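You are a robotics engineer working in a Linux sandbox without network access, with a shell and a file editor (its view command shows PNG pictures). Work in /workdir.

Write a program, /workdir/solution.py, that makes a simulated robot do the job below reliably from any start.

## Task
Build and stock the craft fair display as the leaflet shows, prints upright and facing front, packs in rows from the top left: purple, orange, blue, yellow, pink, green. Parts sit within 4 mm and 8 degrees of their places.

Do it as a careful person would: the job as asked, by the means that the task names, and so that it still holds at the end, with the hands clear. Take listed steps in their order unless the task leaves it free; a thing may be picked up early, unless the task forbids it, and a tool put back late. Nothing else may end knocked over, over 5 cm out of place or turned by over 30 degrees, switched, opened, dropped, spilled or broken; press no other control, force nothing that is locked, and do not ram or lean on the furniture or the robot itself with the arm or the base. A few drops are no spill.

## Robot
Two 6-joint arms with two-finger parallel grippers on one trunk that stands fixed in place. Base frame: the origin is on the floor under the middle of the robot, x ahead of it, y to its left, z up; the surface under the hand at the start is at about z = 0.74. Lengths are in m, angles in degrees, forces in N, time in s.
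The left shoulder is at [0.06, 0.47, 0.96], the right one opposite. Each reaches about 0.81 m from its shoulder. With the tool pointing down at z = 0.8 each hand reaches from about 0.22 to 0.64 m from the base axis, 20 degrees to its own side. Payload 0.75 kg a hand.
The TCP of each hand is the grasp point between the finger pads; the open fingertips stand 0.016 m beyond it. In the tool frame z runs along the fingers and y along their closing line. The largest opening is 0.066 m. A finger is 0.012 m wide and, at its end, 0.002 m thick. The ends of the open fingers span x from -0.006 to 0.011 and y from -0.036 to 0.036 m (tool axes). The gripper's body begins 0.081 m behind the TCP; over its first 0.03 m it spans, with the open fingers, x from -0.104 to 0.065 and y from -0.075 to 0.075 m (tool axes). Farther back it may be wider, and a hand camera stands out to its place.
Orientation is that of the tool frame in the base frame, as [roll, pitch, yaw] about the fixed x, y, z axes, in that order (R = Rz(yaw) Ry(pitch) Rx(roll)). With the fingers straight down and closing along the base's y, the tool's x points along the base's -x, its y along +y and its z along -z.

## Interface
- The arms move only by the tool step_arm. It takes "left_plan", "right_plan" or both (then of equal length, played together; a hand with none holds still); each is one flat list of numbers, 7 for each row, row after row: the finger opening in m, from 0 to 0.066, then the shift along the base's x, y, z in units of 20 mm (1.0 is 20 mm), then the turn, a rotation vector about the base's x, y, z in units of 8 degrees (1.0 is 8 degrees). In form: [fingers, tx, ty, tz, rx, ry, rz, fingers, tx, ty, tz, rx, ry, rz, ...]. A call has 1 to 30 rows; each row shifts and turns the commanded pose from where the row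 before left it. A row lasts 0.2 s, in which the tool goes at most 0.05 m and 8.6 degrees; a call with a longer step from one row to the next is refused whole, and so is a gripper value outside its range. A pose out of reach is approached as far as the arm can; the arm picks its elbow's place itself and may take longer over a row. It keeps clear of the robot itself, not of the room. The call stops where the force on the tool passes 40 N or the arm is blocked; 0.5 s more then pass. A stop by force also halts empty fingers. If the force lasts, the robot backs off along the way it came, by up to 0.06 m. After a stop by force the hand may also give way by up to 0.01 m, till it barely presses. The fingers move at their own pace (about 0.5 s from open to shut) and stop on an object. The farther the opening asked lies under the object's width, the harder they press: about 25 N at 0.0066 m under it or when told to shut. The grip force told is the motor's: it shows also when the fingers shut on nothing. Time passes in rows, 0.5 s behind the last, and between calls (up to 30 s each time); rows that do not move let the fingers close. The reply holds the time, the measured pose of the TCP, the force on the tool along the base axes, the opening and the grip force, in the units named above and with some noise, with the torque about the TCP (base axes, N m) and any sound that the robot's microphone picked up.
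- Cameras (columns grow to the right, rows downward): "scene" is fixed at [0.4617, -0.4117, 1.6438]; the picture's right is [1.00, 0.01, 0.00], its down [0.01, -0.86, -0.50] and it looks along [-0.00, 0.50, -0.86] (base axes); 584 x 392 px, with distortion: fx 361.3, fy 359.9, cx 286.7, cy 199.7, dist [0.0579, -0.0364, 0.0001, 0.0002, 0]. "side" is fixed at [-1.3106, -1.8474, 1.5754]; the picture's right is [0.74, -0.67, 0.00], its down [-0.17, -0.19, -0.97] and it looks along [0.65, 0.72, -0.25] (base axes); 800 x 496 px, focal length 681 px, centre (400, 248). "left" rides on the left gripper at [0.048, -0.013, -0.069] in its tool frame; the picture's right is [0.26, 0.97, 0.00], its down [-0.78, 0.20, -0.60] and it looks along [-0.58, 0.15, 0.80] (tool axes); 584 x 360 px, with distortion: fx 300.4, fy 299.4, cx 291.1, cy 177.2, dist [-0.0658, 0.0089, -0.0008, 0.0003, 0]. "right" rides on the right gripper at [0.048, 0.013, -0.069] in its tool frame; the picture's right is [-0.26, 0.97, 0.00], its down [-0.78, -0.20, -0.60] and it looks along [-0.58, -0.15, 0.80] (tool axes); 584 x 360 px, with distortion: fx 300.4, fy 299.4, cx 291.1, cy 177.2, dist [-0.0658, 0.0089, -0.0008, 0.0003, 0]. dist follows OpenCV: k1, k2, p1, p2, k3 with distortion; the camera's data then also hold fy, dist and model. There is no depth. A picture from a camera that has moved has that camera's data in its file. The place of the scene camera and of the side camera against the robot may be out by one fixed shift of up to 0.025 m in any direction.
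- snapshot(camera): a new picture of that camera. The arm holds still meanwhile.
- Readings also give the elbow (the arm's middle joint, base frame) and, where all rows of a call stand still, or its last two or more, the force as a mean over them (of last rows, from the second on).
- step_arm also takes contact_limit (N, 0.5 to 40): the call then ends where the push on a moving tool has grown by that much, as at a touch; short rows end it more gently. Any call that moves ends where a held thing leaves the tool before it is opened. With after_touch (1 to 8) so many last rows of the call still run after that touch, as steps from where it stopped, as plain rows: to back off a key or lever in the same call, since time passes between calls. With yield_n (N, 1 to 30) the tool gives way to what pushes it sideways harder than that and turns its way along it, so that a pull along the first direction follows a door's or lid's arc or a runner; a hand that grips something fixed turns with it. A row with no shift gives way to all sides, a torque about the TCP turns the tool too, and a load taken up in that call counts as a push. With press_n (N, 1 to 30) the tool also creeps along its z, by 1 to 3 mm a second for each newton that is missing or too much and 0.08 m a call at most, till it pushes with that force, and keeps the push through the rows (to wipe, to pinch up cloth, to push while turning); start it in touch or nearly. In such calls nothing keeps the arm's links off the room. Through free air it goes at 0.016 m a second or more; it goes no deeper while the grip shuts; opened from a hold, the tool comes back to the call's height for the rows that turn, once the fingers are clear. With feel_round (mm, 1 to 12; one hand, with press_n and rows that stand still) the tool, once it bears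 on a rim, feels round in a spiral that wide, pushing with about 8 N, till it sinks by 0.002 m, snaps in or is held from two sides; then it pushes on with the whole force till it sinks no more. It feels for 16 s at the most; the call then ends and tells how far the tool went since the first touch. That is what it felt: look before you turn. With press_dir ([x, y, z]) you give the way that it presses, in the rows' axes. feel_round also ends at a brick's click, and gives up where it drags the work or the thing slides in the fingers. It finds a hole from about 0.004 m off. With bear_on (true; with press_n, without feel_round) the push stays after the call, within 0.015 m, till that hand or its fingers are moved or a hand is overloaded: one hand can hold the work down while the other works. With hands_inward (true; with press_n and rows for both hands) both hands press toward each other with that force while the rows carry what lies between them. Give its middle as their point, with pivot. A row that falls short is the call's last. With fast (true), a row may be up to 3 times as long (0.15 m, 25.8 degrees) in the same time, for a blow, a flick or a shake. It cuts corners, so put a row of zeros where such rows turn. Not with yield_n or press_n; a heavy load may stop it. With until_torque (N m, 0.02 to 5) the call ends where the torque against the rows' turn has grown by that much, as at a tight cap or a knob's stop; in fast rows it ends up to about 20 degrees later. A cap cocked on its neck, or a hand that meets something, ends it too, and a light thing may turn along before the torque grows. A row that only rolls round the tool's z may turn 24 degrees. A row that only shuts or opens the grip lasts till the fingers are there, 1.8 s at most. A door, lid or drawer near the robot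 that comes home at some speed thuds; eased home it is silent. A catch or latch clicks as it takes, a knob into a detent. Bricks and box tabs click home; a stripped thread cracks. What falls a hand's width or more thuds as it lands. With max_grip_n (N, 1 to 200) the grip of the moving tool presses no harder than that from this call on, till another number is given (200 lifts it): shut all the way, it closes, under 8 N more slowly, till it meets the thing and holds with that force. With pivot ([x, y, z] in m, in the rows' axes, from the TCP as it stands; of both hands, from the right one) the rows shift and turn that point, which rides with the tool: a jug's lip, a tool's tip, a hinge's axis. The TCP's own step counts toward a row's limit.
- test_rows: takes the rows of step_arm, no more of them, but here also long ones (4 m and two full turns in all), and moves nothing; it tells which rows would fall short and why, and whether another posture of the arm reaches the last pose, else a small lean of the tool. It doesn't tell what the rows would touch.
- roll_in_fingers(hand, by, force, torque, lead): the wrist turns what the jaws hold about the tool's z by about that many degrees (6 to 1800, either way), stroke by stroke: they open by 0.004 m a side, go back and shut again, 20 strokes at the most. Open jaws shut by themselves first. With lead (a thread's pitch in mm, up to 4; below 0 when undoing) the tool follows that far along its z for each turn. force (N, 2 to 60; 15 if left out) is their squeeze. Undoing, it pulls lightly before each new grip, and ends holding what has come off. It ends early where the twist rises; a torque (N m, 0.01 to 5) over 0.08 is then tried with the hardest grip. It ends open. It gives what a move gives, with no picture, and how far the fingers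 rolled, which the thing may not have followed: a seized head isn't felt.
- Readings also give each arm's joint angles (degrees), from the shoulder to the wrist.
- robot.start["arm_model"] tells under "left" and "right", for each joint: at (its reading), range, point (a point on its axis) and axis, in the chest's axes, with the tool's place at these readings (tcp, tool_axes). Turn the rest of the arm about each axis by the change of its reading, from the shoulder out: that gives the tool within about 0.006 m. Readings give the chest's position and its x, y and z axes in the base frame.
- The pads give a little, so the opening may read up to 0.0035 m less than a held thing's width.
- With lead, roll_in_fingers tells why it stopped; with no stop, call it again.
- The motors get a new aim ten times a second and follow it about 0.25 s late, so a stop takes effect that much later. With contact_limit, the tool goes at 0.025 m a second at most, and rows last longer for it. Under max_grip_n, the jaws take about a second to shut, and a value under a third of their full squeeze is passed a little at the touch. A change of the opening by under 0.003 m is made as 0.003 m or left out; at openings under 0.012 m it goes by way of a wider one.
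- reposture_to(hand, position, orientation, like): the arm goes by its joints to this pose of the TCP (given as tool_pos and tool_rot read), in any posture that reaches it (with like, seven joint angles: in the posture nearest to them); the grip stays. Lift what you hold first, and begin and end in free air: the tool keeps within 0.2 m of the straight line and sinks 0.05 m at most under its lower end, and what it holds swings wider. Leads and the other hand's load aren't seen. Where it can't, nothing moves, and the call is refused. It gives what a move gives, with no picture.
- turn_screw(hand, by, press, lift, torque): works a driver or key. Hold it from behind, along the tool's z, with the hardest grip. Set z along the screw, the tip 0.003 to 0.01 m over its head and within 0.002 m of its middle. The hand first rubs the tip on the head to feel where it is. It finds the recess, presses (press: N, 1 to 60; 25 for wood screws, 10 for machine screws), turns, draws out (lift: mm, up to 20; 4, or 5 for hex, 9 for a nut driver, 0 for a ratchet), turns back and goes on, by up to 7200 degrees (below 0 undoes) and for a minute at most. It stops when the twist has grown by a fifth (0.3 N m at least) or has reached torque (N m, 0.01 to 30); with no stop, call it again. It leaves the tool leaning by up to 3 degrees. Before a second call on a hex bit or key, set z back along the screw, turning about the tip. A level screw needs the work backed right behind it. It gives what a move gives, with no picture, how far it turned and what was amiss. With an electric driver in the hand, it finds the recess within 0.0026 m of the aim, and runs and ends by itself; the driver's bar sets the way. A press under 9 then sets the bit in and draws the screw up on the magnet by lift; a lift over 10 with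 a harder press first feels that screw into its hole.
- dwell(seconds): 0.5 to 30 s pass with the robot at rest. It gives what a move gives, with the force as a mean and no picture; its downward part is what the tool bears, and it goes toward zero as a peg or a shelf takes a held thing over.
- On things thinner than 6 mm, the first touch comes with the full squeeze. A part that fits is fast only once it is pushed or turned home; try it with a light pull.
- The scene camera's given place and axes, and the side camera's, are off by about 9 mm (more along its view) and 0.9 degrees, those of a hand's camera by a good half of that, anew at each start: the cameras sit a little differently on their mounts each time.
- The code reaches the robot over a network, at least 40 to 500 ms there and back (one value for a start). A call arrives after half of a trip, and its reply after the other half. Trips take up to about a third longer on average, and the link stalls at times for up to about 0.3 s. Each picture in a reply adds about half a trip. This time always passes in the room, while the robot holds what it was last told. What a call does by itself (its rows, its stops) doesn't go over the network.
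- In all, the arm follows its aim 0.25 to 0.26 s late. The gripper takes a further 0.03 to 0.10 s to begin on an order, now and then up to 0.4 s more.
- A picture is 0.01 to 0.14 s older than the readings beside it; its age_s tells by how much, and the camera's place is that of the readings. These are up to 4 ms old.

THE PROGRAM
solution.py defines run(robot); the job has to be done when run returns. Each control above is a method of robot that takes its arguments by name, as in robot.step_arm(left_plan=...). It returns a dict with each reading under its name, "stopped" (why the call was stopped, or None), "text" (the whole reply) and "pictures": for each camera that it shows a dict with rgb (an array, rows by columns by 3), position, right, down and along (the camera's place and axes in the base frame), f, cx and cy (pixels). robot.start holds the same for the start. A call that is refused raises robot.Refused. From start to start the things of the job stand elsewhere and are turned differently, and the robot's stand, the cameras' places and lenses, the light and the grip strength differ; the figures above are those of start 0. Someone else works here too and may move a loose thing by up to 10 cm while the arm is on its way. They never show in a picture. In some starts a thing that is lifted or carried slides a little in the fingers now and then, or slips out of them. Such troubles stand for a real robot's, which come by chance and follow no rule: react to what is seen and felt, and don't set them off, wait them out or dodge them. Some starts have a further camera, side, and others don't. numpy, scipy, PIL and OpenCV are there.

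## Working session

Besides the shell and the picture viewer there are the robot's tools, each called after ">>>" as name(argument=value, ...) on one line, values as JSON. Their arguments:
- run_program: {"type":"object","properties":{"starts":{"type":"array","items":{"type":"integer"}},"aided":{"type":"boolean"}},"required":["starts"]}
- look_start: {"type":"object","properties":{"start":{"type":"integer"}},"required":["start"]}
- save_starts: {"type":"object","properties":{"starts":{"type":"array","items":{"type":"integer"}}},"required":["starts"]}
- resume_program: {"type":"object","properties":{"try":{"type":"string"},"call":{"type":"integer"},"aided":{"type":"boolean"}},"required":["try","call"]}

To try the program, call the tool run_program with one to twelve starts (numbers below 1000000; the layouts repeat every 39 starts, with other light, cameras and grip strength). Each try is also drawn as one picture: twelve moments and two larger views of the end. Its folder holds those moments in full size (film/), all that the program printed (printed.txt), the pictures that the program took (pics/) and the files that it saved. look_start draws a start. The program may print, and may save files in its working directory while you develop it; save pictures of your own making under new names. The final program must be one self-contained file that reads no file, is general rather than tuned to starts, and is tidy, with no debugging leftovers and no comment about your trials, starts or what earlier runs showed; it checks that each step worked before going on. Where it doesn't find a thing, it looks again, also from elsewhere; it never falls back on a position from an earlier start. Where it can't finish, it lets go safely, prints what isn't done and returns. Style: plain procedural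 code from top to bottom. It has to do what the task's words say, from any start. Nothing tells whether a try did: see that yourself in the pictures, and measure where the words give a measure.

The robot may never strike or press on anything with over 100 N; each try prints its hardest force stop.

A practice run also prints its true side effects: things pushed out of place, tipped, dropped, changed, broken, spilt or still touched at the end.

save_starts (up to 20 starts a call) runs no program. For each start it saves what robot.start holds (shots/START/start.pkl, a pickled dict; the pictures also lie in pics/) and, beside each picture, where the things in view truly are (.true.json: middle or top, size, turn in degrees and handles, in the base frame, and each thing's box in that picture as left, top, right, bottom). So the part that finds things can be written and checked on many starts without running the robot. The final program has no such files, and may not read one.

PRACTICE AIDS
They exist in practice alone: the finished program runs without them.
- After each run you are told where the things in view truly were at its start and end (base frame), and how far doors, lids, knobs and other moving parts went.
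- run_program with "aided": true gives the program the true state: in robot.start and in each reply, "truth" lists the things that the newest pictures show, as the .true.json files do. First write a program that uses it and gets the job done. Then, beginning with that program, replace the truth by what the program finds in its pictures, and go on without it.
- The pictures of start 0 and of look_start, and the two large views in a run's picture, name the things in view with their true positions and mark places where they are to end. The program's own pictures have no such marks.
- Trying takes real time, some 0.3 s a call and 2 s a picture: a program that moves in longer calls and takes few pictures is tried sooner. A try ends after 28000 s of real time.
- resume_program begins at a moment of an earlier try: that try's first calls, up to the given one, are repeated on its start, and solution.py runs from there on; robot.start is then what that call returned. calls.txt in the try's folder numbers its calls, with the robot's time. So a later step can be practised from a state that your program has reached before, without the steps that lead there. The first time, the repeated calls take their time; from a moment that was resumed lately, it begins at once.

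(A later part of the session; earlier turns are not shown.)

View /workdir/v/m.png

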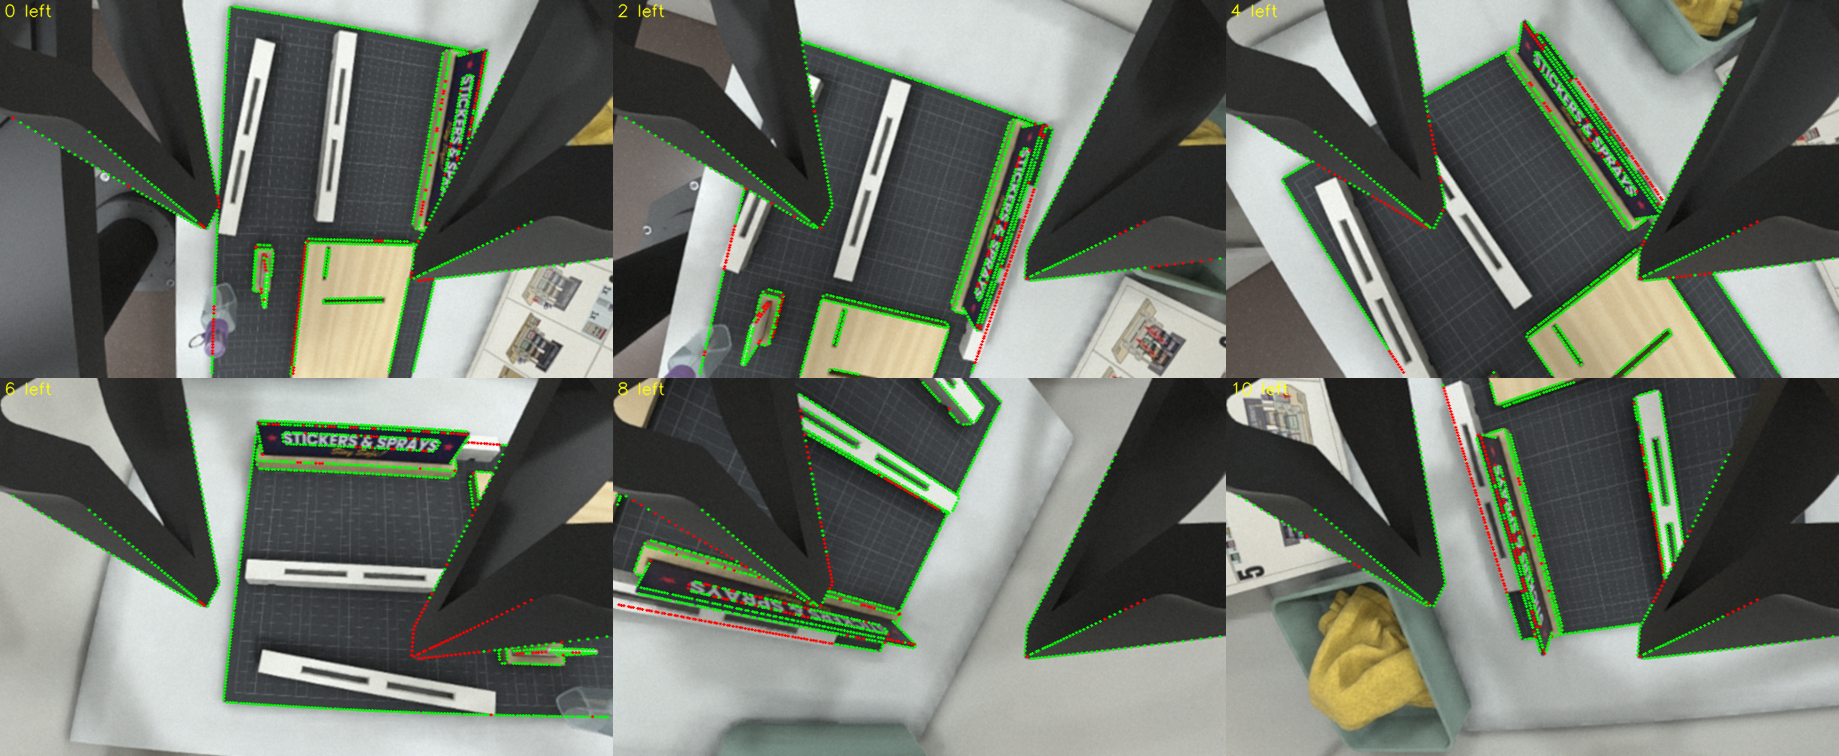

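```bash
cd /workdir && wc -l src/*.py && cat src/90_run.py
```

```text
    84 src/10_geo.py
   174 src/20_shape.py
   230 src/30_kit.py
   233 src/40_fit.py
   212 src/50_arm.py
   482 src/60_look.py
   387 src/70_plan.py
   258 src/80_skill.py
   382 src/90_run.py
  2442 total


# ---------------------------------------------------------------- the job

MOST_STEPS, MOST_SETBACKS = 80, 7


def make_part(world, kind, name, pose=None):
    part = Bag(kind=world.kinds[kind], sort=kind, name=name, state='missing', node=node(np.eye(4)), job=None, colour=None,
               home=None, seen=False, ways=np.zeros(1))
    part.chain = [part.node]
    if pose is not None:
        set_down(part, pose, 'stored')
        part.home = Bag(goal=pose, state='stored', rests_on=[])
    return part


def set_down(part, pose, state):
    part.node, part.state = node(pose), state
    part.chain = [part.node]


def make_world(robot):
    world = Bag(robot=robot, fixtures=fixture_shapes(), kinds=part_kinds(), effort=0, base=node(np.eye(4)),
                room=room_shapes(), stand=block((-300, 190), (-600, 600), (600, 838), DARK),
                arms=[make_arm(robot.start, 'left', -1), make_arm(robot.start, 'right', 1)])
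    world.parts = [make_part(world, 'side', f'side {k + 1}', frame(p)) for k, p in enumerate(RACKS)]
    world.parts += [make_part(world, 'pack', f'pack {k + 1}', frame(p)) for k, p in enumerate(PACK_HOLDERS)]
    world.parts += [make_part(world, 'shelf', f'shelf {k + 1}') for k in range(3)]
    world.parts += [make_part(world, 'sign', 'sign', frame(SIGN_HOLDER)), make_part(world, 'spray', 'spray'),
                    make_part(world, 'tag', 'tag', frame(TAG_HOLDER))]
    return world


def make_jobs():
    """The leaflet's steps, in its order."""
    def job(name, sort, goal, rests_on=(), colour=None):
        return Bag(name=name, sort=sort, goal=goal, rests_on=list(rests_on), colour=colour, state='placed', part=None,
                   askew=False, setbacks=0)

    sides = [job(f'{name} side', 'side', frame((0, y, 3))) for name, y in zip(('left', 'right'), SIDE_SLOTS)]
    shelves = [job(f'{name} shelf', 'shelf', frame((x, 0, z - NOTCH_DEPTH)), sides)
               for name, (x, z) in zip(('bottom', 'middle', 'top'), STEPS)]
    packs = []
    for k, colour in enumerate(PACK_HUES):
        shelf = shelves[2 - k // 2]
        slot = shelf.goal @ frame((0, 40 - 80 * (k % 2), SHELF_HEIGHT - PACK_DEPTH))
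        packs.append(job(f'{colour} pack', 'pack', slot, [shelf], colour))
    return [*sides, *shelves, job('sign', 'sign', frame(SIGN_SLOT), sides), *packs,
            job('tester spray', 'spray', frame(POCKET, turn(Z, -90))), job('price tag', 'tag', frame(TAG_SLOT))]


def plan_held(world, arm, job, ends):
    """How the held part gets to its goal: straight from this hand, with its way round, or by a handover."""
    part, grip = arm.part, held_grip(arm)
    costs = [station_costs(arm, part.kind, grip, job.goal @ spin(2, t), part.kind.depth + HOVER, standing(world))[0][0]
             for t in part.kind.turns]
    limit = min(min(costs), 90)
    plan = Bag(taken=None, way=part.kind.turns[np.argmin(costs)]) if min(costs) < 90 else None
    for twice in (False, True):
        if limit > ends[arm.name].cost.min() + 3 * HANDOVER_COST * (1 + twice) or plan is None:
            found = plan_from(world, part, arm, grip, np.zeros(1), arm.q[None], ends, limit, twice)
            if found:
                plan, limit = found, found.cost
    if plan is None:
        raise Setback(f'no way to bring the {part.name} to its place')
    return plan


def holder(world):
    return next((arm for arm in world.arms if arm.part), None)


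def ends_of(world, part, job):
    return ends_for(world, part, job.goal, part.kind.depth + HOVER, standing(world, part))


def bring(world, job, ends):
    """Bring the held part to the job's goal, from hand to hand if need be."""
    for _ in range(4):
        plan = plan_held(world, holder(world), job, ends)
        if not plan.taken:
            return put_in(world, holder(world), job, plan.way)
        hand_over(world, plan)
    raise Setback('no grip reaches the place')


def put_back(world, jobs):
    """Put the held part into its holder, or upright on a free spot of the mat, or at worst down as it is held."""
    part = holder(world).part
    place = part.home or resting_place(world, jobs, part)
    try:
        bring(world, place, ends_of(world, part, place))
    except Setback:
        arm = holder(world)
        if not arm:
            raise
        get_clear(world)
        spots = free_spots(world, jobs, part, (tool_at(arm, PARKED) @ in_hand(arm))[:3, :3])
        pose = min(spots, key=lambda T: station_costs(arm, part.kind, held_grip(arm), T, HOVER, standing(world))[0][0])
        put_in(world, arm, Bag(goal=pose, state='loose', rests_on=[]), 0)


def surroundings_at(world, jobs, part):
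    """What will stand on the table when the part's turn comes at the latest."""
    earlier = jobs[:max(k for k, job in enumerate(jobs) if job.sort == part.sort)]
    staying = [p for p in on_table(world) if p is not part and all(p.sort != job.sort for job in earlier)]
    return fixed(world) + bulks(staying) + [(world.kinds[job.sort].bulk, job.goal) for job in earlier]


def ease(world, part, pose, obstacles):
    """The price of the easiest grip on the part."""
    return min(100, *((cost + grip_costs(part.kind, grips)).min() for _, grips, cost, _ in ways_to_take(world, part, pose, obstacles)))


def off_the_mat(part):
    """Whether the part leans or lies on something."""
    T = pose_of(part)
    return np.abs(T[2, :3]).max() < 0.99 or put(T, part.kind.cloud.bundles)[..., 2].min() > 5


def in_the_way(world, jobs, part):
    """Whether the part lies where the display is to stand, or would be shut in by it."""
    pose, room = pose_of(part), np.full(1, 20.0)
    close_in(room, part.kind.cloud, pose[None], [(world.kinds[job.sort].bulk, job.goal) for job in jobs if not job.part])
    return room[0] < 20 or ease(world, part, pose, surroundings_at(world, jobs, part)) > ease(world, part, pose, standing(world, part)) + 12


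def free_spots(world, jobs, part, R):
    """Poses on the mat at which the part, turned by R, is clear of the rest and of the display, the best first."""
    rng, count = np.random.default_rng(world.effort), 400
    points = part.kind.cloud.bundles.reshape(-1, 3) @ R.T
    middles = rng.uniform([-165, -410, 0], [20, 410, 0], (count, 3))
    poses = frame(middles - [*(R @ part.kind.shape.centre)[:2], points[:, 2].min()], R)
    room = np.minimum(480 - np.abs(middles[:, 1]) - np.ptp(points[:, 1]) / 2, 75)
    close_in(room, part.kind.cloud, poses, standing(world, part)[2:] + [(world.kinds[job.sort].bulk, job.goal) for job in jobs])
    order = np.argsort(np.abs(middles[:, 1] - pose_of(part)[1, 3]) / 30 + 30 * (np.abs(middles[:, 1]) < 180) - room)
    return [poses[k] for k in order[:20] if room[k] > 15 or k == order[0]]


def resting_place(world, jobs, part):
    """A place on the mat where the part can stand till it is needed."""
    spots, later = free_spots(world, jobs, part, turn(Z, -90 * (part.sort == 'spray'))), surroundings_at(world, jobs, part)
    return Bag(goal=next((T for T in spots[:10] if ease(world, part, T, later) < 8), spots[0]), state='loose', rests_on=[])


def carry(world, plan, place, ends):
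    pick_up(world, plan)
    if plan.taken:
        hand_over(world, plan)
    bring(world, place, ends)


def clear_the_way(world, jobs, job):
    """Move a loose part to a free spot if the job would shut it in. Tells whether one was moved."""
    for part in on_table(world):
        if part.state == 'loose' and not part.home and part.sort != job.sort and in_the_way(world, jobs, part):
            place = resting_place(world, jobs, part)
            ends = ends_of(world, part, place)
            plan = plan_pick(world, [part], ends, 60)
            if plan:
                carry(world, plan, place, ends)
                return True
    return False


def do_job(world, jobs, job):
    def suits(part):
        return part.sort == job.sort and part.colour == job.colour and not part.job

    if holder(world) and (not suits(holder(world).part) or job.setbacks % 4 == 3):
        put_back(world, jobs)
        return take_stock(world, jobs)
    if holder(world):
        part = holder(world).part
        bring(world, job, ends_of(world, part, job))
    elif job.setbacks < 3 and clear_the_way(world, jobs, job):
        return
    else:
        parts = [p for p in on_table(world) if suits(p)]
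        if not parts or (job.setbacks < 3 and any(suits(p) for p in lost_parts(world))):
            raise Setback('the part is not found')
        strays = [p for p in parts if p.state != 'stored' and len(parts) > 1]
        urgent = [p for p in strays if p.home or off_the_mat(p)] or [p for p in strays if in_the_way(world, jobs, p)]
        ends = ends_of(world, (urgent or parts)[0], job)
        plan = plan_pick(world, urgent, ends) or plan_pick(world, parts, ends)
        if plan is None:
            raise Setback('no way to take the part')
        part = plan.part
        carry(world, plan, job, ends)
    job.part, job.askew, part.job = part, False, job


def overview(world, views, times, reach=0, tries=30):
    """Add views from above till each spot of the mat, and as far as reach around it, is in so many of them."""
    spots = cells((-205 - reach / 5, 160 + reach * 0.7), (-450 - reach, 460 + reach), 28)
    spots[..., 2] = ground_under(world, spots) + 20
    for step in range(5):
        survey(world, views)
        short = (np.full(spots.shape[:2], times) - sum(laid_out(view, spots)[1] for view in views)).clip(0)
        short *= np.all([distance_to(shape, put(inv(T), spots)) > 12 for shape, T in standing(world)[3:]], 0)
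        arms = []
        for arm in world.arms:
            points = np.repeat(spots.reshape(-1, 3), (short * (spots[..., 1] * arm.side < 0)).ravel(), 0)
            other, world.effort = other_arm(world, arm), world.effort + 1
            if len(points) > 5 * times or (tries > 100 and len(arm.fixes) < 3):
                points = points if len(points) else spots.reshape(-1, 3)
                q = find_view(world, arm, points[::1 + len(points) // 200], 330, 450, swept_by(other, other.plan[-1:]), (50, 90), 3)
                if q is not None:
                    go_empty(world, arm, q, WIDE_OPEN)
                    arms.append(arm)
        if not arms:
            break
        move(world)
        for arm in arms:
            m = look(world, [arm], tries=tries)
            views += m.views if m else []
    return views


def get_bearings(world):
    """Learn how the cameras sit and where the arms stand at the board. Gives views of the whole table."""
    scenes = [scene_view(world, world.robot.start['pictures']['scene'])]
    calibrate_cameras(world)
    for attempt in range(4):
        scenes.append(scene_view(world, world.robot.snapshot(camera='scene')['pictures']['scene']))
        if find_board(world, scenes):
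            views = overview(world, [], 2, tries=400)
            if all(len(arm.fixes) >= 2 for arm in world.arms):
                return views
        for arm in world.arms:
            follow(arm, [arm.q, PARKED - [25, 15 + 8 * attempt, 0, 0, 0, 0]])
        move(world)
    raise Setback('the board is not found')


def follow_base(world, jobs, views):
    """If the base has been pushed, take the places and the parts in it along."""
    was = world.base.T
    furnish(world, views)
    doubt(world.base, [4, 4, 0.01, 0.01, 0.01, 1.5])
    m = fit(views, [world.base], {'base'}, 100)
    shift, ends = world.base.T @ inv(was), np.outer([-170, 170], Y)
    if share_found(m, ['base'])[0] < 0.7 or length(put(shift, ends) - ends).max() < 1:
        world.base.T = was
        return
    for job in jobs:
        job.goal = shift @ job.goal
    for part in world.parts:
        if part.state == 'placed':
            set_down(part, shift @ pose_of(part), 'placed')


def review(world, jobs, views):
    """Check the parts on the table against the views, and which of the jobs are done."""
    for part in on_table(world):
        was, state = pose_of(part), part.state
        doubt_part(part)
        furnish(world, views)
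        m = seek(views, part, [], set(), [0.25, 1, 3], 0.86 if state == 'loose' else 0.62)
        shift = length(put(pose_of(part), part.kind.cloud.bundles) - put(was, part.kind.cloud.bundles)).max()
        if not sees(m, part) or (state != 'loose' and shift < 3):
            set_down(part, was, 'missing' if refutes(m, part) else state)
        part.seen = True
    for job in reversed(jobs):
        fitting = [p for p in on_table(world) if p.sort == job.sort and p.colour == job.colour and in_place(p, job)]
        laden = job.part and any(j.part and any(job is under for under in j.rests_on) for j in jobs)
        job.part, job.askew = fitting[0] if fitting else job.part if laden else None, not fitting
        if job.part:
            set_down(job.part, way_round(job.part, job.goal), 'placed')
    for part in world.parts:
        part.job = next((job for job in jobs if job.part is part), None)


def tell_colours(world, views):
    packs = [p for p in on_table(world) if p.sort == 'pack' and p.state != 'placed']
    taken = [p.colour for p in world.parts if p.sort == 'pack' and p.state in ('placed', 'held')]
    survey(world, views)
    votes = np.array([colour_votes(views, p) for p in packs]).reshape(-1, len(PACK_HUES))
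    for i, j in zip(*linear_sum_assignment(votes - 9 * np.isin(list(PACK_HUES), taken), maximize=True)):
        packs[i].colour = list(PACK_HUES)[j]


def look_round(world, views, part):
    """Add near views, from all sides, of the spot where the part was last."""
    spot = frame(put(pose_of(part), part.kind.shape.centre) * [1, 1, 0])
    points, unknown = put(spot, grid((-80, 0, 80), (-80, 0, 80), (20, 70))), (block((-130, 130), (-130, 130), (0, 100), MIXED), spot)
    for arm in world.arms:
        other = other_arm(world, arm)
        travel(world, other, PARKED)
        for slope, heading in [((25, 50), (-126, -45)), ((25, 50), (-30, 30)), ((25, 50), (45, 126)), ((60, 90), (-126, 126))]:
            q = find_view(world, arm, points, 230, 360, swept_by(other, [PARKED]) + [unknown], slope, 3, heading)
            if q is not None:
                go_empty(world, arm, q, WIDE_OPEN)
                move(world)
                m = look(world, [arm])
                views += m.views if m else []
        move(world)
    survey(world, views)


def lost_parts(world):
    return [p for p in world.parts if p.state == 'missing' and p.seen]


def find_parts(world, jobs, views, parts, visited):
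    """Search for the missing parts. One that was seen before is looked for in the slots first,
    and then from near by, unless that spot is among the visited ones."""
    survey(world, views)
    for part in parts:
        if part.seen:
            find_in_slots(world, views, jobs, part)
        if part.seen and part.state == 'missing' and all(length(pose_of(part)[:2, 3] - spot) > 80 for spot in visited):
            visited.append(pose_of(part)[:2, 3])
            look_round(world, views, part)
            find_in_slots(world, views, jobs, part)
        if part.state == 'missing':
            find_anywhere(world, views, part)


def take_stock(world, jobs, views=None):
    """Look over the whole table, and from further places for as long as a part is missing."""
    views, visited = views or overview(world, [], 1), []
    follow_base(world, jobs, views)
    find_parts(world, jobs, views, lost_parts(world), visited)
    for times in (2, 3, None):
        review(world, jobs, views)
        find_parts(world, jobs, views, [p for p in world.parts if p.state == 'missing'], visited)
        tell_colours(world, views)
        if times is None or all(p.state != 'missing' for p in world.parts):
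            return review(world, jobs, views)
        overview(world, views, times, 100)


def build(world, jobs):
    take_stock(world, jobs, get_bearings(world))
    stale = False
    for _ in range(MOST_STEPS):
        job = next((job for job in jobs if not job.part), None)
        try:
            if stale or job is None:
                get_clear(world)
                if not holder(world):
                    take_stock(world, jobs)
                stale = False
                if all(job.part for job in jobs):
                    return
            elif job.setbacks >= MOST_SETBACKS:
                return
            else:
                world.effort = job.setbacks
                do_job(world, jobs, job)
        except Setback as setback:
            print(f'{job.name if job else "last check"}: {setback}')
            stale, world.effort = True, world.effort + 1
            if job:
                job.setbacks += 1


def withdraw(world, jobs):
    """Put down what is still held, and take the hands clear of the table."""
    for world.effort in range(3):
        try:
            get_clear(world)
            if holder(world):
                put_back(world, jobs)
            for arm in world.arms:
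                travel(world, arm, PARKED)
            return move(world)
        except Setback as setback:
            print(f'withdrawing: {setback}')


def run(robot):
    world, jobs = make_world(robot), make_jobs()
    try:
        build(world, jobs)
    except Setback as setback:
        print(setback)
    withdraw(world, jobs)
    undone = [job.name for job in jobs if not job.part or job.askew]
    print('Not done: ' + ', '.join(undone) if undone else 'The display is built and stocked.')
```

```bash
cd /workdir && cat src/60_look.py
```

```text
# ---------------------------------------------------------------- looking

DOUBT = {'stored': [0.6, 0.6, 0.3, 1.5, 1.5, 0.8], 'placed': [1, 1, 0.8, 2, 2, 1], 'loose': [3, 3, 1.5, 2, 2, 2.5],
         'held': [4, 0.8, 4, 1.5, 4, 1.5]}


class Setback(Exception):
    """A step did not come off; the job looks afresh and tries again."""


def on_table(world):
    return [p for p in world.parts if p.state in ('stored', 'loose', 'placed')]


def finger_items(chain, width):
    return [item(finger_shape(k), chain + [node(frame(Y * k * width / 2))], 'finger') for k in (-1, 1)]


def table_items(world, chain=()):
    return ([item(shape, [*chain, world.base] if name == 'base' else chain, name) for name, shape in world.fixtures.items()]
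            + [item(p.kind.shape, [*chain, *p.chain], p.name) for p in on_table(world)])


def arm_items(world, looking=None):
    items = []
    for arm in world.arms:
        items += finger_items([arm.node], arm.width)
        items += [item(shape, [node(F)], 'arm') for shape, F in zip(link_shapes(), arm_frames(arm, arm.q))]
        if arm is not looking:
            items.append(item(palm_shape(arm.side), [arm.node], 'arm'))
        if arm.part:
            items.append(item(arm.part.kind.shape, arm.part.chain, arm.part.name))
    return items


def frozen(view, items):
    """The view with its camera, and these items, held as they are now."""
    return Bag(rgb=view.rgb, lens=view.lens, chain=[node(chain_frame(view.chain))],
               arms=[item(it.shape, [node(chain_frame(it.chain))], 'arm') for it in items])


def known_names(world):
    return set(world.fixtures) | {p.name for p in world.parts if p.state in ('stored', 'placed')}


def doubt(n, sigma, level=False):
    """Give a node a fresh prior about where it is now; with level, sigma is along the board's axes."""
    axes = carry_over(frame(R=n.T[:3, :3])) if level else np.eye(6)
    n.T0, n.cov = n.T, axes @ np.diag(np.square(sigma)) @ axes.T


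def doubt_part(part):
    """Give a part a fresh prior; a loose one that lies nearly level is likely to lie quite level."""
    doubt(part.node, DOUBT[part.state], level=part.state != 'held')
    T = part.node.T
    up = T[:3, np.abs(T[2, :3]).argmax()]
    tilt = np.cross(up * np.sign(up[2]), Z)
    if part.state == 'loose' and length(tilt) < 0.2:
        part.node.T0 = T @ from_six(np.r_[0, 0, 0, np.degrees(tilt @ T[:3, :3])])


def share_found(m, names, faint=False):
    """The share of the named things' visible edge that the pictures bear out, and how much of it is visible."""
    rows = np.isin(m.name, list(names)) & (~m.faint | faint) if m else np.zeros(0, bool)
    return (m.found[rows].mean() if rows.any() else 0), rows.sum()


def evidence(m, part):
    """How much more of the part's edge is borne out than would be by chance."""
    return (m.found - np.where(m.faint, 0.35, 0.5) * part.kind.clarity)[m.name == part.name].sum() if m else -np.inf


def sees(m, part, least=0.6):
    share, amount = share_found(m, [part.name])
    whole_share, whole_amount = share_found(m, [part.name], True)
    least *= part.kind.clarity
    return (share > least and amount >= 12) or (whole_share > least and whole_amount >= 40 + 3 * amount)


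def refutes(m, part):
    share, amount = share_found(m, [part.name])
    return share < (0.45 if part.state == 'loose' else 0.35) * part.kind.clarity and amount >= 25


def hand_view(world, arm):
    picture = world.robot.snapshot(camera=arm.name)['pictures'][arm.name]
    camera = read_camera(picture)
    arm.stated_mounts.append(to_six(inv(arm.reading) @ camera))
    take_pose(arm, camera @ inv(from_six(np.median(arm.stated_mounts, 0))))
    arm.plan = [arm.q]
    return make_view(picture, [arm.node, arm.mount])


def seek(views, part, tools, known, reaches, plain=0.86):
    """Search for the part near where it is thought to be, and farther off for as long as it isn't plainly there.
    With a far reach, it may also have swivelled in the fingers, or have been pushed along its length."""
    free, best, first = [*tools, part.node], None, part.node.T
    searches = [(reach, None) for reach in reaches]
    if max(reaches) > 1 and part.state == 'held':
        searches += [(1, spin(1, a * k) @ first) for a in (20, 40, 60, 80) for k in (-1, 1)]
    if max(reaches) > 1 and part.state == 'loose' and part.sort == 'shelf':
        searches += [(1.5, frame(first[:3, 1] * d * k) @ first) for d in (20, 40, 60, 80, 100) for k in (-1, 1)]
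    for reach, guess in searches:
        if guess is not None:
            part.node.T = part.node.T0 = guess
        m = fit(views, free, known | {part.name}, int(40 + 160 * reach), 3, tools, reach)
        if best is None or evidence(m, part) > evidence(best[0], part) + 3 * reach + 12 * (guess is not None):
            best = m, [(n.T, n.T0) for n in free]
        for n, poses in zip(free, best[1]):
            n.T, n.T0 = poses
        enough = 1 if reach < 1 else 0.8 if part.state == 'loose' else 0.75 if reach < 2 and guess is None else 0.65
        if sees(best[0], part, min(plain, enough) / part.kind.clarity):
            break
    return best[0]


def tell_way(views, part, tools, known):
    """Try the ways round in which the part looks nearly the same, and keep the one that this look
    and the earlier ones bear out best. A print may be out of sight, so it takes more to turn a printed part."""
    last, free, now = part.chain[-1], [*tools, part.node], part.ways.argmax()
    first, trials, worths, seen = [(n.T, n.T0) for n in [last, *free]], [], np.zeros(len(part.ways)), False
    for k, way in enumerate(inv(part.kind.lookalikes[now]) @ part.kind.lookalikes):
        for n, poses in zip([last, *free], first):
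            n.T, n.T0 = poses
        last.T, last.T0 = last.T @ way, last.T0 @ way
        m = fit(views, free, known | {part.name}, 0)
        seen |= sees(m, part, 0.55)
        worths[k] = evidence(m, part) + 3 * (k == now and part.sort in PRINTED)
        trials.append([(n.T, n.T0) for n in [last, *free]])
    if seen:
        part.ways = 0.7 * part.ways + np.maximum(worths - worths.max(), -40)
    for n, poses in zip([last, *free], trials[part.ways.argmax()]):
        n.T, n.T0 = poses


def look(world, arms, parts=(), tries=30, touching=()):
    """Take a picture with each arm, and fit these arms and the parts to it, the first part most thoroughly.
    Gives the measurement, or None if the pictures don't show what is known to be there."""
    views = [hand_view(world, arm) for arm in arms]
    for view, arm in zip(views, arms):
        view.items = table_items(world) + arm_items(world, arm)
    everything = [*parts, *(p for p in on_table(world) if all(p is not q for q in parts))]
    before = [p.node.T for p in everything]
    for p in everything:
        doubt_part(p)
    carriers = [arm for arm in world.arms if any(arm is a for a in arms) or any(arm.part is p for p in parts)]
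    for arm in carriers:
        doubt_tool(arm)
        if any(arm is a for a in touching):
            arm.node.cov = arm.node.cov + np.diag(np.square(spread(0.8, 0.3)))
    tools, known = [arm.node for arm in carriers], known_names(world) - {p.name for p in parts}
    fit(views, tools, known, tries, 2)
    for p in parts[1:]:
        seek(views, p, tools, known, [0.8])
    for p in parts[:1]:
        seek(views, p, tools, known, [0.25, 1, 0.4, 2.5])
        if len(p.ways) > 1:
            tell_way(views, p, tools, known)
    m = fit(views, tools + [p.node for p in everything], known | {p.name for p in everything}, 0)
    share, amount = share_found(m, known)
    sound = m is not None and (share > 0.55 or amount < 40)
    for k, (p, T) in enumerate(zip(everything, before)):
        if k >= len(parts) or not sound or not sees(m, p, 0.55):
            p.node.T = T
    for arm in carriers:
        if not sound:
            arm.node.T = arm.node.T0
        elif all(arm is not a for a in touching):
            learn_errors(arm)
    if sound:
        m.views = [frozen(view, arm_items(world, arm)) for view, arm in zip(views, arms)]
    return m if sound else None


def calibrate_cameras(world):
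    """Find how each hand's camera sits, from the outline of its fingers against the bright room."""
    views = {arm.name: [] for arm in world.arms}
    for k, (bend, opening) in enumerate([(45, 66), (45, 36), (25, 66), (60, 50), (30, 30), (70, 66)]):
        for arm in world.arms:
            set_opening(arm, opening)
            follow(arm, [arm.q, np.r_[PARKED[:4], bend, 25 * (k // 2)]])
        play(world)
        sure = k > 0
        for arm in world.arms:
            view = hand_view(world, arm)
            view.chain, view.items = [arm.mount], finger_items([], arm.width)
            views[arm.name].append(view)
            if k > 0:
                arm.mount.T = arm.mount.T0
                m = fit(views[arm.name], [arm.mount], tries=200, rounds=4)
                sure &= m is not None and m.found.mean() > 0.5 and np.sqrt(np.diag(m.cov)[:3]).max() < 0.7
        if sure:
            return


# ---------------------------------------------------------------- finding the board and the loose parts

MAT_HEIGHT = 748
CELL, FIELD, STRAY = 3.0, ((-260, 280), (-570, 570)), 200


def cells(x, y, step):
    return np.stack(np.meshgrid(np.arange(*x, step), np.arange(*y, step), 0.0, indexing='ij'), -1)[:, :, 0]


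def survey_view(view):
    """Note for each second pixel which known item it shows and how far off that is,
    and for each pixel whether known things account for an edge there."""
    h, w = view.rgb.shape[:2]
    pixels = np.stack(np.meshgrid(np.arange(0, w, 2), np.arange(0, h, 2)), -1)
    depth, which = cast(view, pixel_rays(view, pixels))
    view.depth = cv2.erode(np.minimum(depth, 1e4).astype(np.float32).reshape(pixels.shape[:2]), np.ones((3, 3)))
    view.shows = np.array([it.name for it in view.items] + [''])[which].reshape(pixels.shape[:2])
    view.tones = np.array([it.shape.tone for it in view.items] + [MIXED])[which].reshape(pixels.shape[:2])
    view.white = np.median(view.rgb[::2, ::2][view.shows == 'table'], 0) if (view.shows == 'table').sum() > 200 else np.full(3, 180.0)
    plain = [it.name for it in view.items if it.name.split()[0] in ('table', 'mat', 'base', 'side', 'shelf')]
    busy = np.kron(~np.isin(view.shows, plain + ['']), np.ones((2, 2), np.uint8))
    edged = [k for k, it in enumerate(view.items) if len(it.shape.p)]
    if edged:
        busy[tuple(np.round(edge_samples(view, edged, 1.5).pixel).astype(int).T[::-1])] = 1
    view.accounted = cv2.dilate(busy, np.ones((4, 4)))
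    return view


def accounted(view, pixels):
    return cv2.remap(view.accounted, pixels.astype(np.float32), None, cv2.INTER_NEAREST) > 0


def laid_out(view, points):
    """The colours at a grid of points, which of them are in plain view, and their pixels."""
    local = put(inv(chain_frame(view.chain)), points)
    pixels = project(view, local).astype(np.float32)
    depth = cv2.remap(view.depth, pixels / 2, None, cv2.INTER_NEAREST)
    return colours_at(view, pixels), in_picture(view, pixels) & (local[..., 2] > 20) & (local[..., 2] < depth + 6), pixels


def peaks(score, count, apart):
    """The rows and columns of the highest peaks of a map."""
    tops = np.argwhere(score >= cv2.dilate(score, np.ones((apart, apart))))
    return tops[np.argsort(-score[tuple(tops.T)])[:count]]


def scene_view(world, picture):
    """A picture of the scene camera, in the robot's frame."""
    for arm in world.arms:
        place_arm(arm, arm.shoulder)
    return frozen(make_view(picture, [node(read_camera(picture))]), arm_items(world))


def find_board(world, views):
    """Find the mat and the base in the scene camera's pictures, and tell the arms where they stand."""
    step, stated, total, count = 5, chain_frame(views[0].chain), 0, 1e-6
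    area, patch = cells((50, 900), (-650, 850), step) + MAT_HEIGHT * Z, cells((-250, 250), (-500, 500), step)
    for view in views:
        view.items = view.arms
        survey_view(view)
        colours, plain, _ = laid_out(view, area)
        bright = colours.mean(2) / np.percentile(colours.mean(2)[plain], 75)
        total, count = total + (np.clip(bright, 0.3, 0.8) - 0.55) * plain, count + plain
    yaws, matches = np.arange(-12, 13, 3), []
    for yaw in yaws:
        local = patch @ turn(Z, yaw)
        off_mat, off_base = box_distance(world.fixtures['mat'], local - Z), box_distance(world.fixtures['base'], local + Z)
        pattern = np.where(off_mat > 0, 1.0 * (off_mat < 30), -0.5) + 1.5 * (off_base == 0)
        matches.append(cv2.matchTemplate((total / count).astype(np.float32), pattern.astype(np.float32), cv2.TM_CCORR))
    best = 0.5, None
    for i, j in peaks(np.max(matches, 0), 4, 9):
        yaw = yaws[np.array(matches)[:, i, j].argmax()]
        board = node(frame(area[i, j] - patch[0, 0], turn(Z, yaw)), [20, 20, 20, 0.8, 0.8, 2])
        for view in views:
            view.items = view.arms + table_items(world, [board])
        share = share_found(fit(views, [board], known_names(world), 300, 4), ['mat', 'base'])[0]
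        if share > best[0]:
            best = share, board.T
        if share > 0.75:
            break
    if best[1] is None:
        return False
    R = turn(Z, to_six(best[1])[5])
    board = frame((stated[:3, 3] - R @ put(inv(best[1]), stated[:3, 3])) * [1, 1, 0] + MAT_HEIGHT * Z, R)
    for arm in world.arms:
        place_arm(arm, inv(board) @ arm.shoulder)
    return True


def furnish(world, views):
    for view in views:
        view.items = table_items(world) + view.arms


def survey(world, views):
    furnish(world, views)
    for view in views:
        survey_view(view)


def ground_under(world, points):
    """The height of the table, the mat or the base under the points."""
    over = [box_distance(world.fixtures[name], points * [1, 1, 0] + z * Z) == 0 for name, z in (('base', 1), ('mat', -1))]
    return np.select(over, [14, 0], -8)


def hue_and_strength(view, colours):
    """Hue in degrees and strength of colours, as they would be in white light."""
    hsv = cv2.cvtColor((colours / view.white * view.white.mean()).reshape(-1, 1, 3).astype(np.float32), cv2.COLOR_RGB2HSV)
    hsv = hsv.reshape(colours.shape)
    return hsv[..., 0], hsv[..., 1] * np.clip((hsv[..., 2] - 50) / 40, 0, 1)


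def likeness(view, colours, hue):
    found, strength = hue_and_strength(view, colours)
    return np.exp(-(((found - hue + 180) % 360 - 180) / 22) ** 2) * np.clip(strength / 0.3, 0, 1) ** 2


def colour_votes(views, part):
    """How much of each of the packs' colours the part shows."""
    votes = np.full(len(PACK_HUES), 0.1)
    for view in views:
        colours = view.rgb[::2, ::2][view.shows == part.name]
        if len(colours):
            votes += [likeness(view, colours, hue).sum() for hue in PACK_HUES.values()]
    return votes / votes.sum()


def outline_guesses(world, views, kind, rest, count):
    """Poses at which the pictures show an outline like that of the part's top, when it lies turned by rest."""
    low = put(rest, np.vstack(kind.shape.solids))[:, 2].min()
    rest = raised(rest, -low)
    rest[:2, 3] -= put(rest, kind.shape.centre)[:2]
    points, along = put(rest, kind.shape.p), kind.shape.along @ rest[:3, :3].T
    top = (points[:, 2] > points[:, 2].max() - 0.5) & (np.abs(along[:, 2]) < 0.1)
    area = cells(*FIELD, CELL)
    area[..., 2] = ground_under(world, area)
    total, weight = 0, 1.0
    for view in views:
        colours, plain, pixels = laid_out(view, area + points[:, 2].max() * Z)
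        gx, gy = (cv2.Sobel(np.log(colours + 40), cv2.CV_32F, *d) / 4 for d in ((0, 1), (1, 0)))
        slope = ((gx + 1j * gy) ** 2).mean(2)
        plain = cv2.erode((plain & ~accounted(view, pixels)).astype(np.uint8), np.ones((3, 3)))
        total, weight = total + plain * slope / (np.abs(slope) + 0.1 ** 2), weight + plain
    field = cv2.GaussianBlur(np.dstack([(total / weight).real, (total / weight).imag]).astype(np.float32), (0, 0), 0.8)
    half, yaws, matches = int(kind.shape.radius / CELL) + 2, np.arange(0, 360, 2.0), []
    field = cv2.copyMakeBorder(field, *[half] * 4, cv2.BORDER_CONSTANT)
    for R in turn(Z, yaws):
        across = -((along[top] @ R.T) @ [1, 1j, 0]) ** 2
        pattern = np.zeros((2 * half + 1, 2 * half + 1, 2), np.float32)
        np.add.at(pattern, tuple(np.round((points[top] @ R.T)[:, :2] / CELL + half).astype(int).T), np.c_[across.real, across.imag])
        matches.append(cv2.matchTemplate(field, pattern, cv2.TM_CCORR))
    best, way = np.max(matches, 0), np.argmax(matches, 0)
    return [frame(area[i, j], turn(Z, yaws[way[i, j]])) @ rest for i, j in peaks(best, count, 7)]


def spray_guesses(world, views, kind, rest, count):
    """Poses at which the pictures show purple where the spray's collar and cap would be."""
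    rest = raised(rest, -put(rest, corners((-17, 17), (-17, 17), (0, 58)))[:, 2].min())
    rest[:2, 3] -= put(rest, 84 * Z)[:2]
    area = cells(*FIELD, CELL)
    area[..., 2] = ground_under(world, area)
    total, weight = 0, 2.0
    for view, height in itertools.product(views, (70, 76, 92)):
        colours, plain, pixels = laid_out(view, area + put(rest, height * Z))
        bare = cv2.remap(np.isin(view.shows, [*world.fixtures, '']).astype(np.uint8), pixels / 2, None, cv2.INTER_NEAREST)
        total, weight = total + likeness(view, colours, PACK_HUES['purple']) * plain * bare, weight + plain * bare
    score = cv2.GaussianBlur((total / weight).astype(np.float32), (0, 0), 2.5)
    return [frame(area[i, j], R) @ rest for i, j in peaks(score, count, 9) if score[i, j] > 0.08
            for R in turn(Z, np.arange(0, 360, 22.5))]


def tone_match(view, tone):
    """For each second pixel, how far its colour is of that tone."""
    colours = view.rgb[::2, ::2]
    hue, strength = hue_and_strength(view, colours)
    wooden = np.clip(strength / 0.1 - 1, 0, 1) * np.clip(3 - np.abs(hue - 37) / 6, 0, 1)
    bright = np.clip((colours.mean(2) / view.white.mean() - 0.35) / 0.15, 0, 1)
    return wooden if tone == WOODEN else (1 - wooden) * (1 - bright if tone == DARK else bright)


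def signs_of(views, tone, points):
    """How far the views agree that something unknown of that tone fills each point, and that an edge runs through it."""
    body, rim, count = 0, 0, 1.0
    for view in views:
        match, news = tone_match(view, tone), (view.tones != (tone or LIGHT)) & (view.tones != MIXED)
        slope = sum(cv2.Sobel(np.log(view.rgb + 40), cv2.CV_32F, *d) ** 2 for d in ((0, 1), (1, 0))).mean(2)
        edges = cv2.GaussianBlur(slope / (slope + 0.4 ** 2) * (view.accounted == 0), (0, 0), 2)[::2, ::2]
        maps = np.dstack([match * np.where(news, 1, 0.05) - 2 * (1 - match), edges]).astype(np.float32)
        _, plain, pixels = laid_out(view, points)
        values = cv2.remap(maps, pixels / 2, None, cv2.INTER_LINEAR) * plain[..., None]
        body, rim, count = body + values[..., 0], rim + values[..., 1], count + plain
    return np.where(count > 1, body / count, -0.5), rim / count


def leaning_guesses(world, views, part, count):
    """Poses of any tilt, near where the part was last, in which it fills what the views show of its tone,
    with its edges on theirs."""
    rng, step, shape = np.random.default_rng(world.effort), 4, part.kind.shape
    last = put(pose_of(part), shape.centre)
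    space = cells(around(last[0], STRAY + shape.radius), around(last[1], STRAY + shape.radius), step)
    space = space[:, :, None] + np.arange(-10, 190, step)[:, None] * Z
    body, rim = (v.reshape(space.shape[:3]) for v in signs_of(views, shape.tone, space.reshape(len(space), -1, 3)))
    inside = rng.permutation(part.kind.cloud.bundles.reshape(-1, 3))[:120] - shape.centre
    outline = rng.permutation(shape.p[np.isin(shape.rule, (0, 3))])[:120] - shape.centre

    def worth(poses):
        total = -(length((poses[:, :3, 3] - last)[:, :2]) / (3 * STRAY)) ** 2
        for values, points in ((body, inside), (2 * rim, outline)):
            index = np.moveaxis(put(poses, points) - space[0, 0, 0], -1, 0) / step
            total = total + map_coordinates(values, index, order=int(len(poses) < 500), cval=-0.5).mean(1)
        return total

    likely = np.argsort(-gaussian_filter(np.maximum(body, 0) + 2 * rim, 2).ravel())[:30000:6]
    poses = frame(space.reshape(-1, 3)[likely], Rotation.random(len(likely), rng).as_matrix())
    for stride in np.geomspace(25, 2, 8):
        best = worth(poses)
        for _ in range(25):
            tried = poses @ from_six(rng.normal(size=(len(poses), 6)) * stride * rng.random((len(poses), 6)) ** 2)
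            found = worth(tried)
            poses[found > best], best = tried[found > best], np.maximum(found, best)
        poses = poses[np.argsort(-best)[:int(0.65 * len(poses))]]
    chosen = []
    for pose in poses:
        if len(chosen) < count and all(length(put(pose, outline) - put(T, outline)).max() > 16 for T in chosen):
            chosen.append(pose)
    return [pose @ frame(-shape.centre) for pose in chosen]


def wedged_guesses(part):
    """Poses in which the part has fallen back into its holder, with one end up on the rim."""
    span = part.kind.seat[-1] - part.kind.seat[0]
    tilt = np.degrees(np.cross(Z, span) * HOLDER_DEPTH / (span @ span))
    return [part.home.goal @ from_six(np.r_[HOLDER_DEPTH / 2 * Z, k * tilt]) for k in (-1, 1) if part.home]


def try_pose(world, views, part, pose, state='loose'):
    """Fit the part to the views from a guess. Gives the evidence for it, whether that suffices, and the pose."""
    last, half = pose_of(part), part.kind.shape.half
    set_down(part, pose, state)
    doubt(part.node, np.r_[4, 4, 4, np.clip(230 / np.sqrt(half @ half - half ** 2), 2, 12)] if state == 'loose' else DOUBT[state])
    furnish(world, views)
    m, pose = fit(views, [part.node], {part.name}, 40), part.node.T
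    set_down(part, last, 'missing')
    for v in np.unique(m.view) if m and state == 'loose' and part.sort != 'spray' else ():
        m.name[np.flatnonzero(m.view == v)[accounted(views[v], m.pixel[None, m.view == v])[0]]] = ''
    return evidence(m, part), sees(m, part, 0.65) and evidence(m, part) > 12, pose, state


def stands_free(world, part, pose, state):
    """Whether the part could be at this pose without going through anything else, but for a corner in a slot."""
    others = [p for p in on_table(world) if p is not part]
    points, middle = put(raised(pose, 2), part.kind.cloud.bundles), put(pose, part.kind.shape.centre)
    solids = fixed(world)[:len(world.fixtures)] + bulks(others) if state == 'loose' else []
    return (all((distance_to(shape, put(inv(T), points)) < -2.5).mean() <= 0.1 * part.seen for shape, T in solids)
            and all(distance_to(shape, middle) > 0 for shape in world.room)
            and all(length(put(pose_of(p), p.kind.shape.centre) - middle) > 12 for p in others if p.kind is part.kind))


def take_best(world, views, part, guesses):
    """Set the missing part down at the guess that the views bear out best, if they bear any out."""
    found = [try_pose(world, views, part, pose, state) for pose, state in guesses
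             if stands_free(world, part, raised(pose, 13 * (state == 'loose')), state)]
    for _, enough, pose, state in sorted(found, key=lambda f: -f[0]):
        if enough and stands_free(world, part, pose, state):
            set_down(part, pose, state)
            if state == 'loose' or len(part.ways) > 1:
                part.ways = -6.0 * (np.arange(len(part.kind.lookalikes)) > 0)
            return survey(world, views)


def find_in_slots(world, views, jobs, part):
    """Search the views for a missing part where it belongs."""
    places = [part.home] * bool(part.home) + [job for job in jobs if job.sort == part.sort and not job.part]
    take_best(world, views, part, [(place.goal, place.state) for place in places])


def find_anywhere(world, views, part):
    """Search the views for a missing part on the whole table; one that was seen before may also lean on something."""
    search, count = (spray_guesses, 2) if part.sort == 'spray' else (outline_guesses, 4)
    for rests in [sum(part.kind.rests, [])] if part.seen else part.kind.rests:
        if part.state == 'missing':
            poses = [pose for rest in rests for pose in search(world, views, part.kind, rest, count)]
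            poses += leaning_guesses(world, views, part, 16) + wedged_guesses(part) if part.seen else []
            take_best(world, views, part, [(pose, 'loose') for pose in poses])
```

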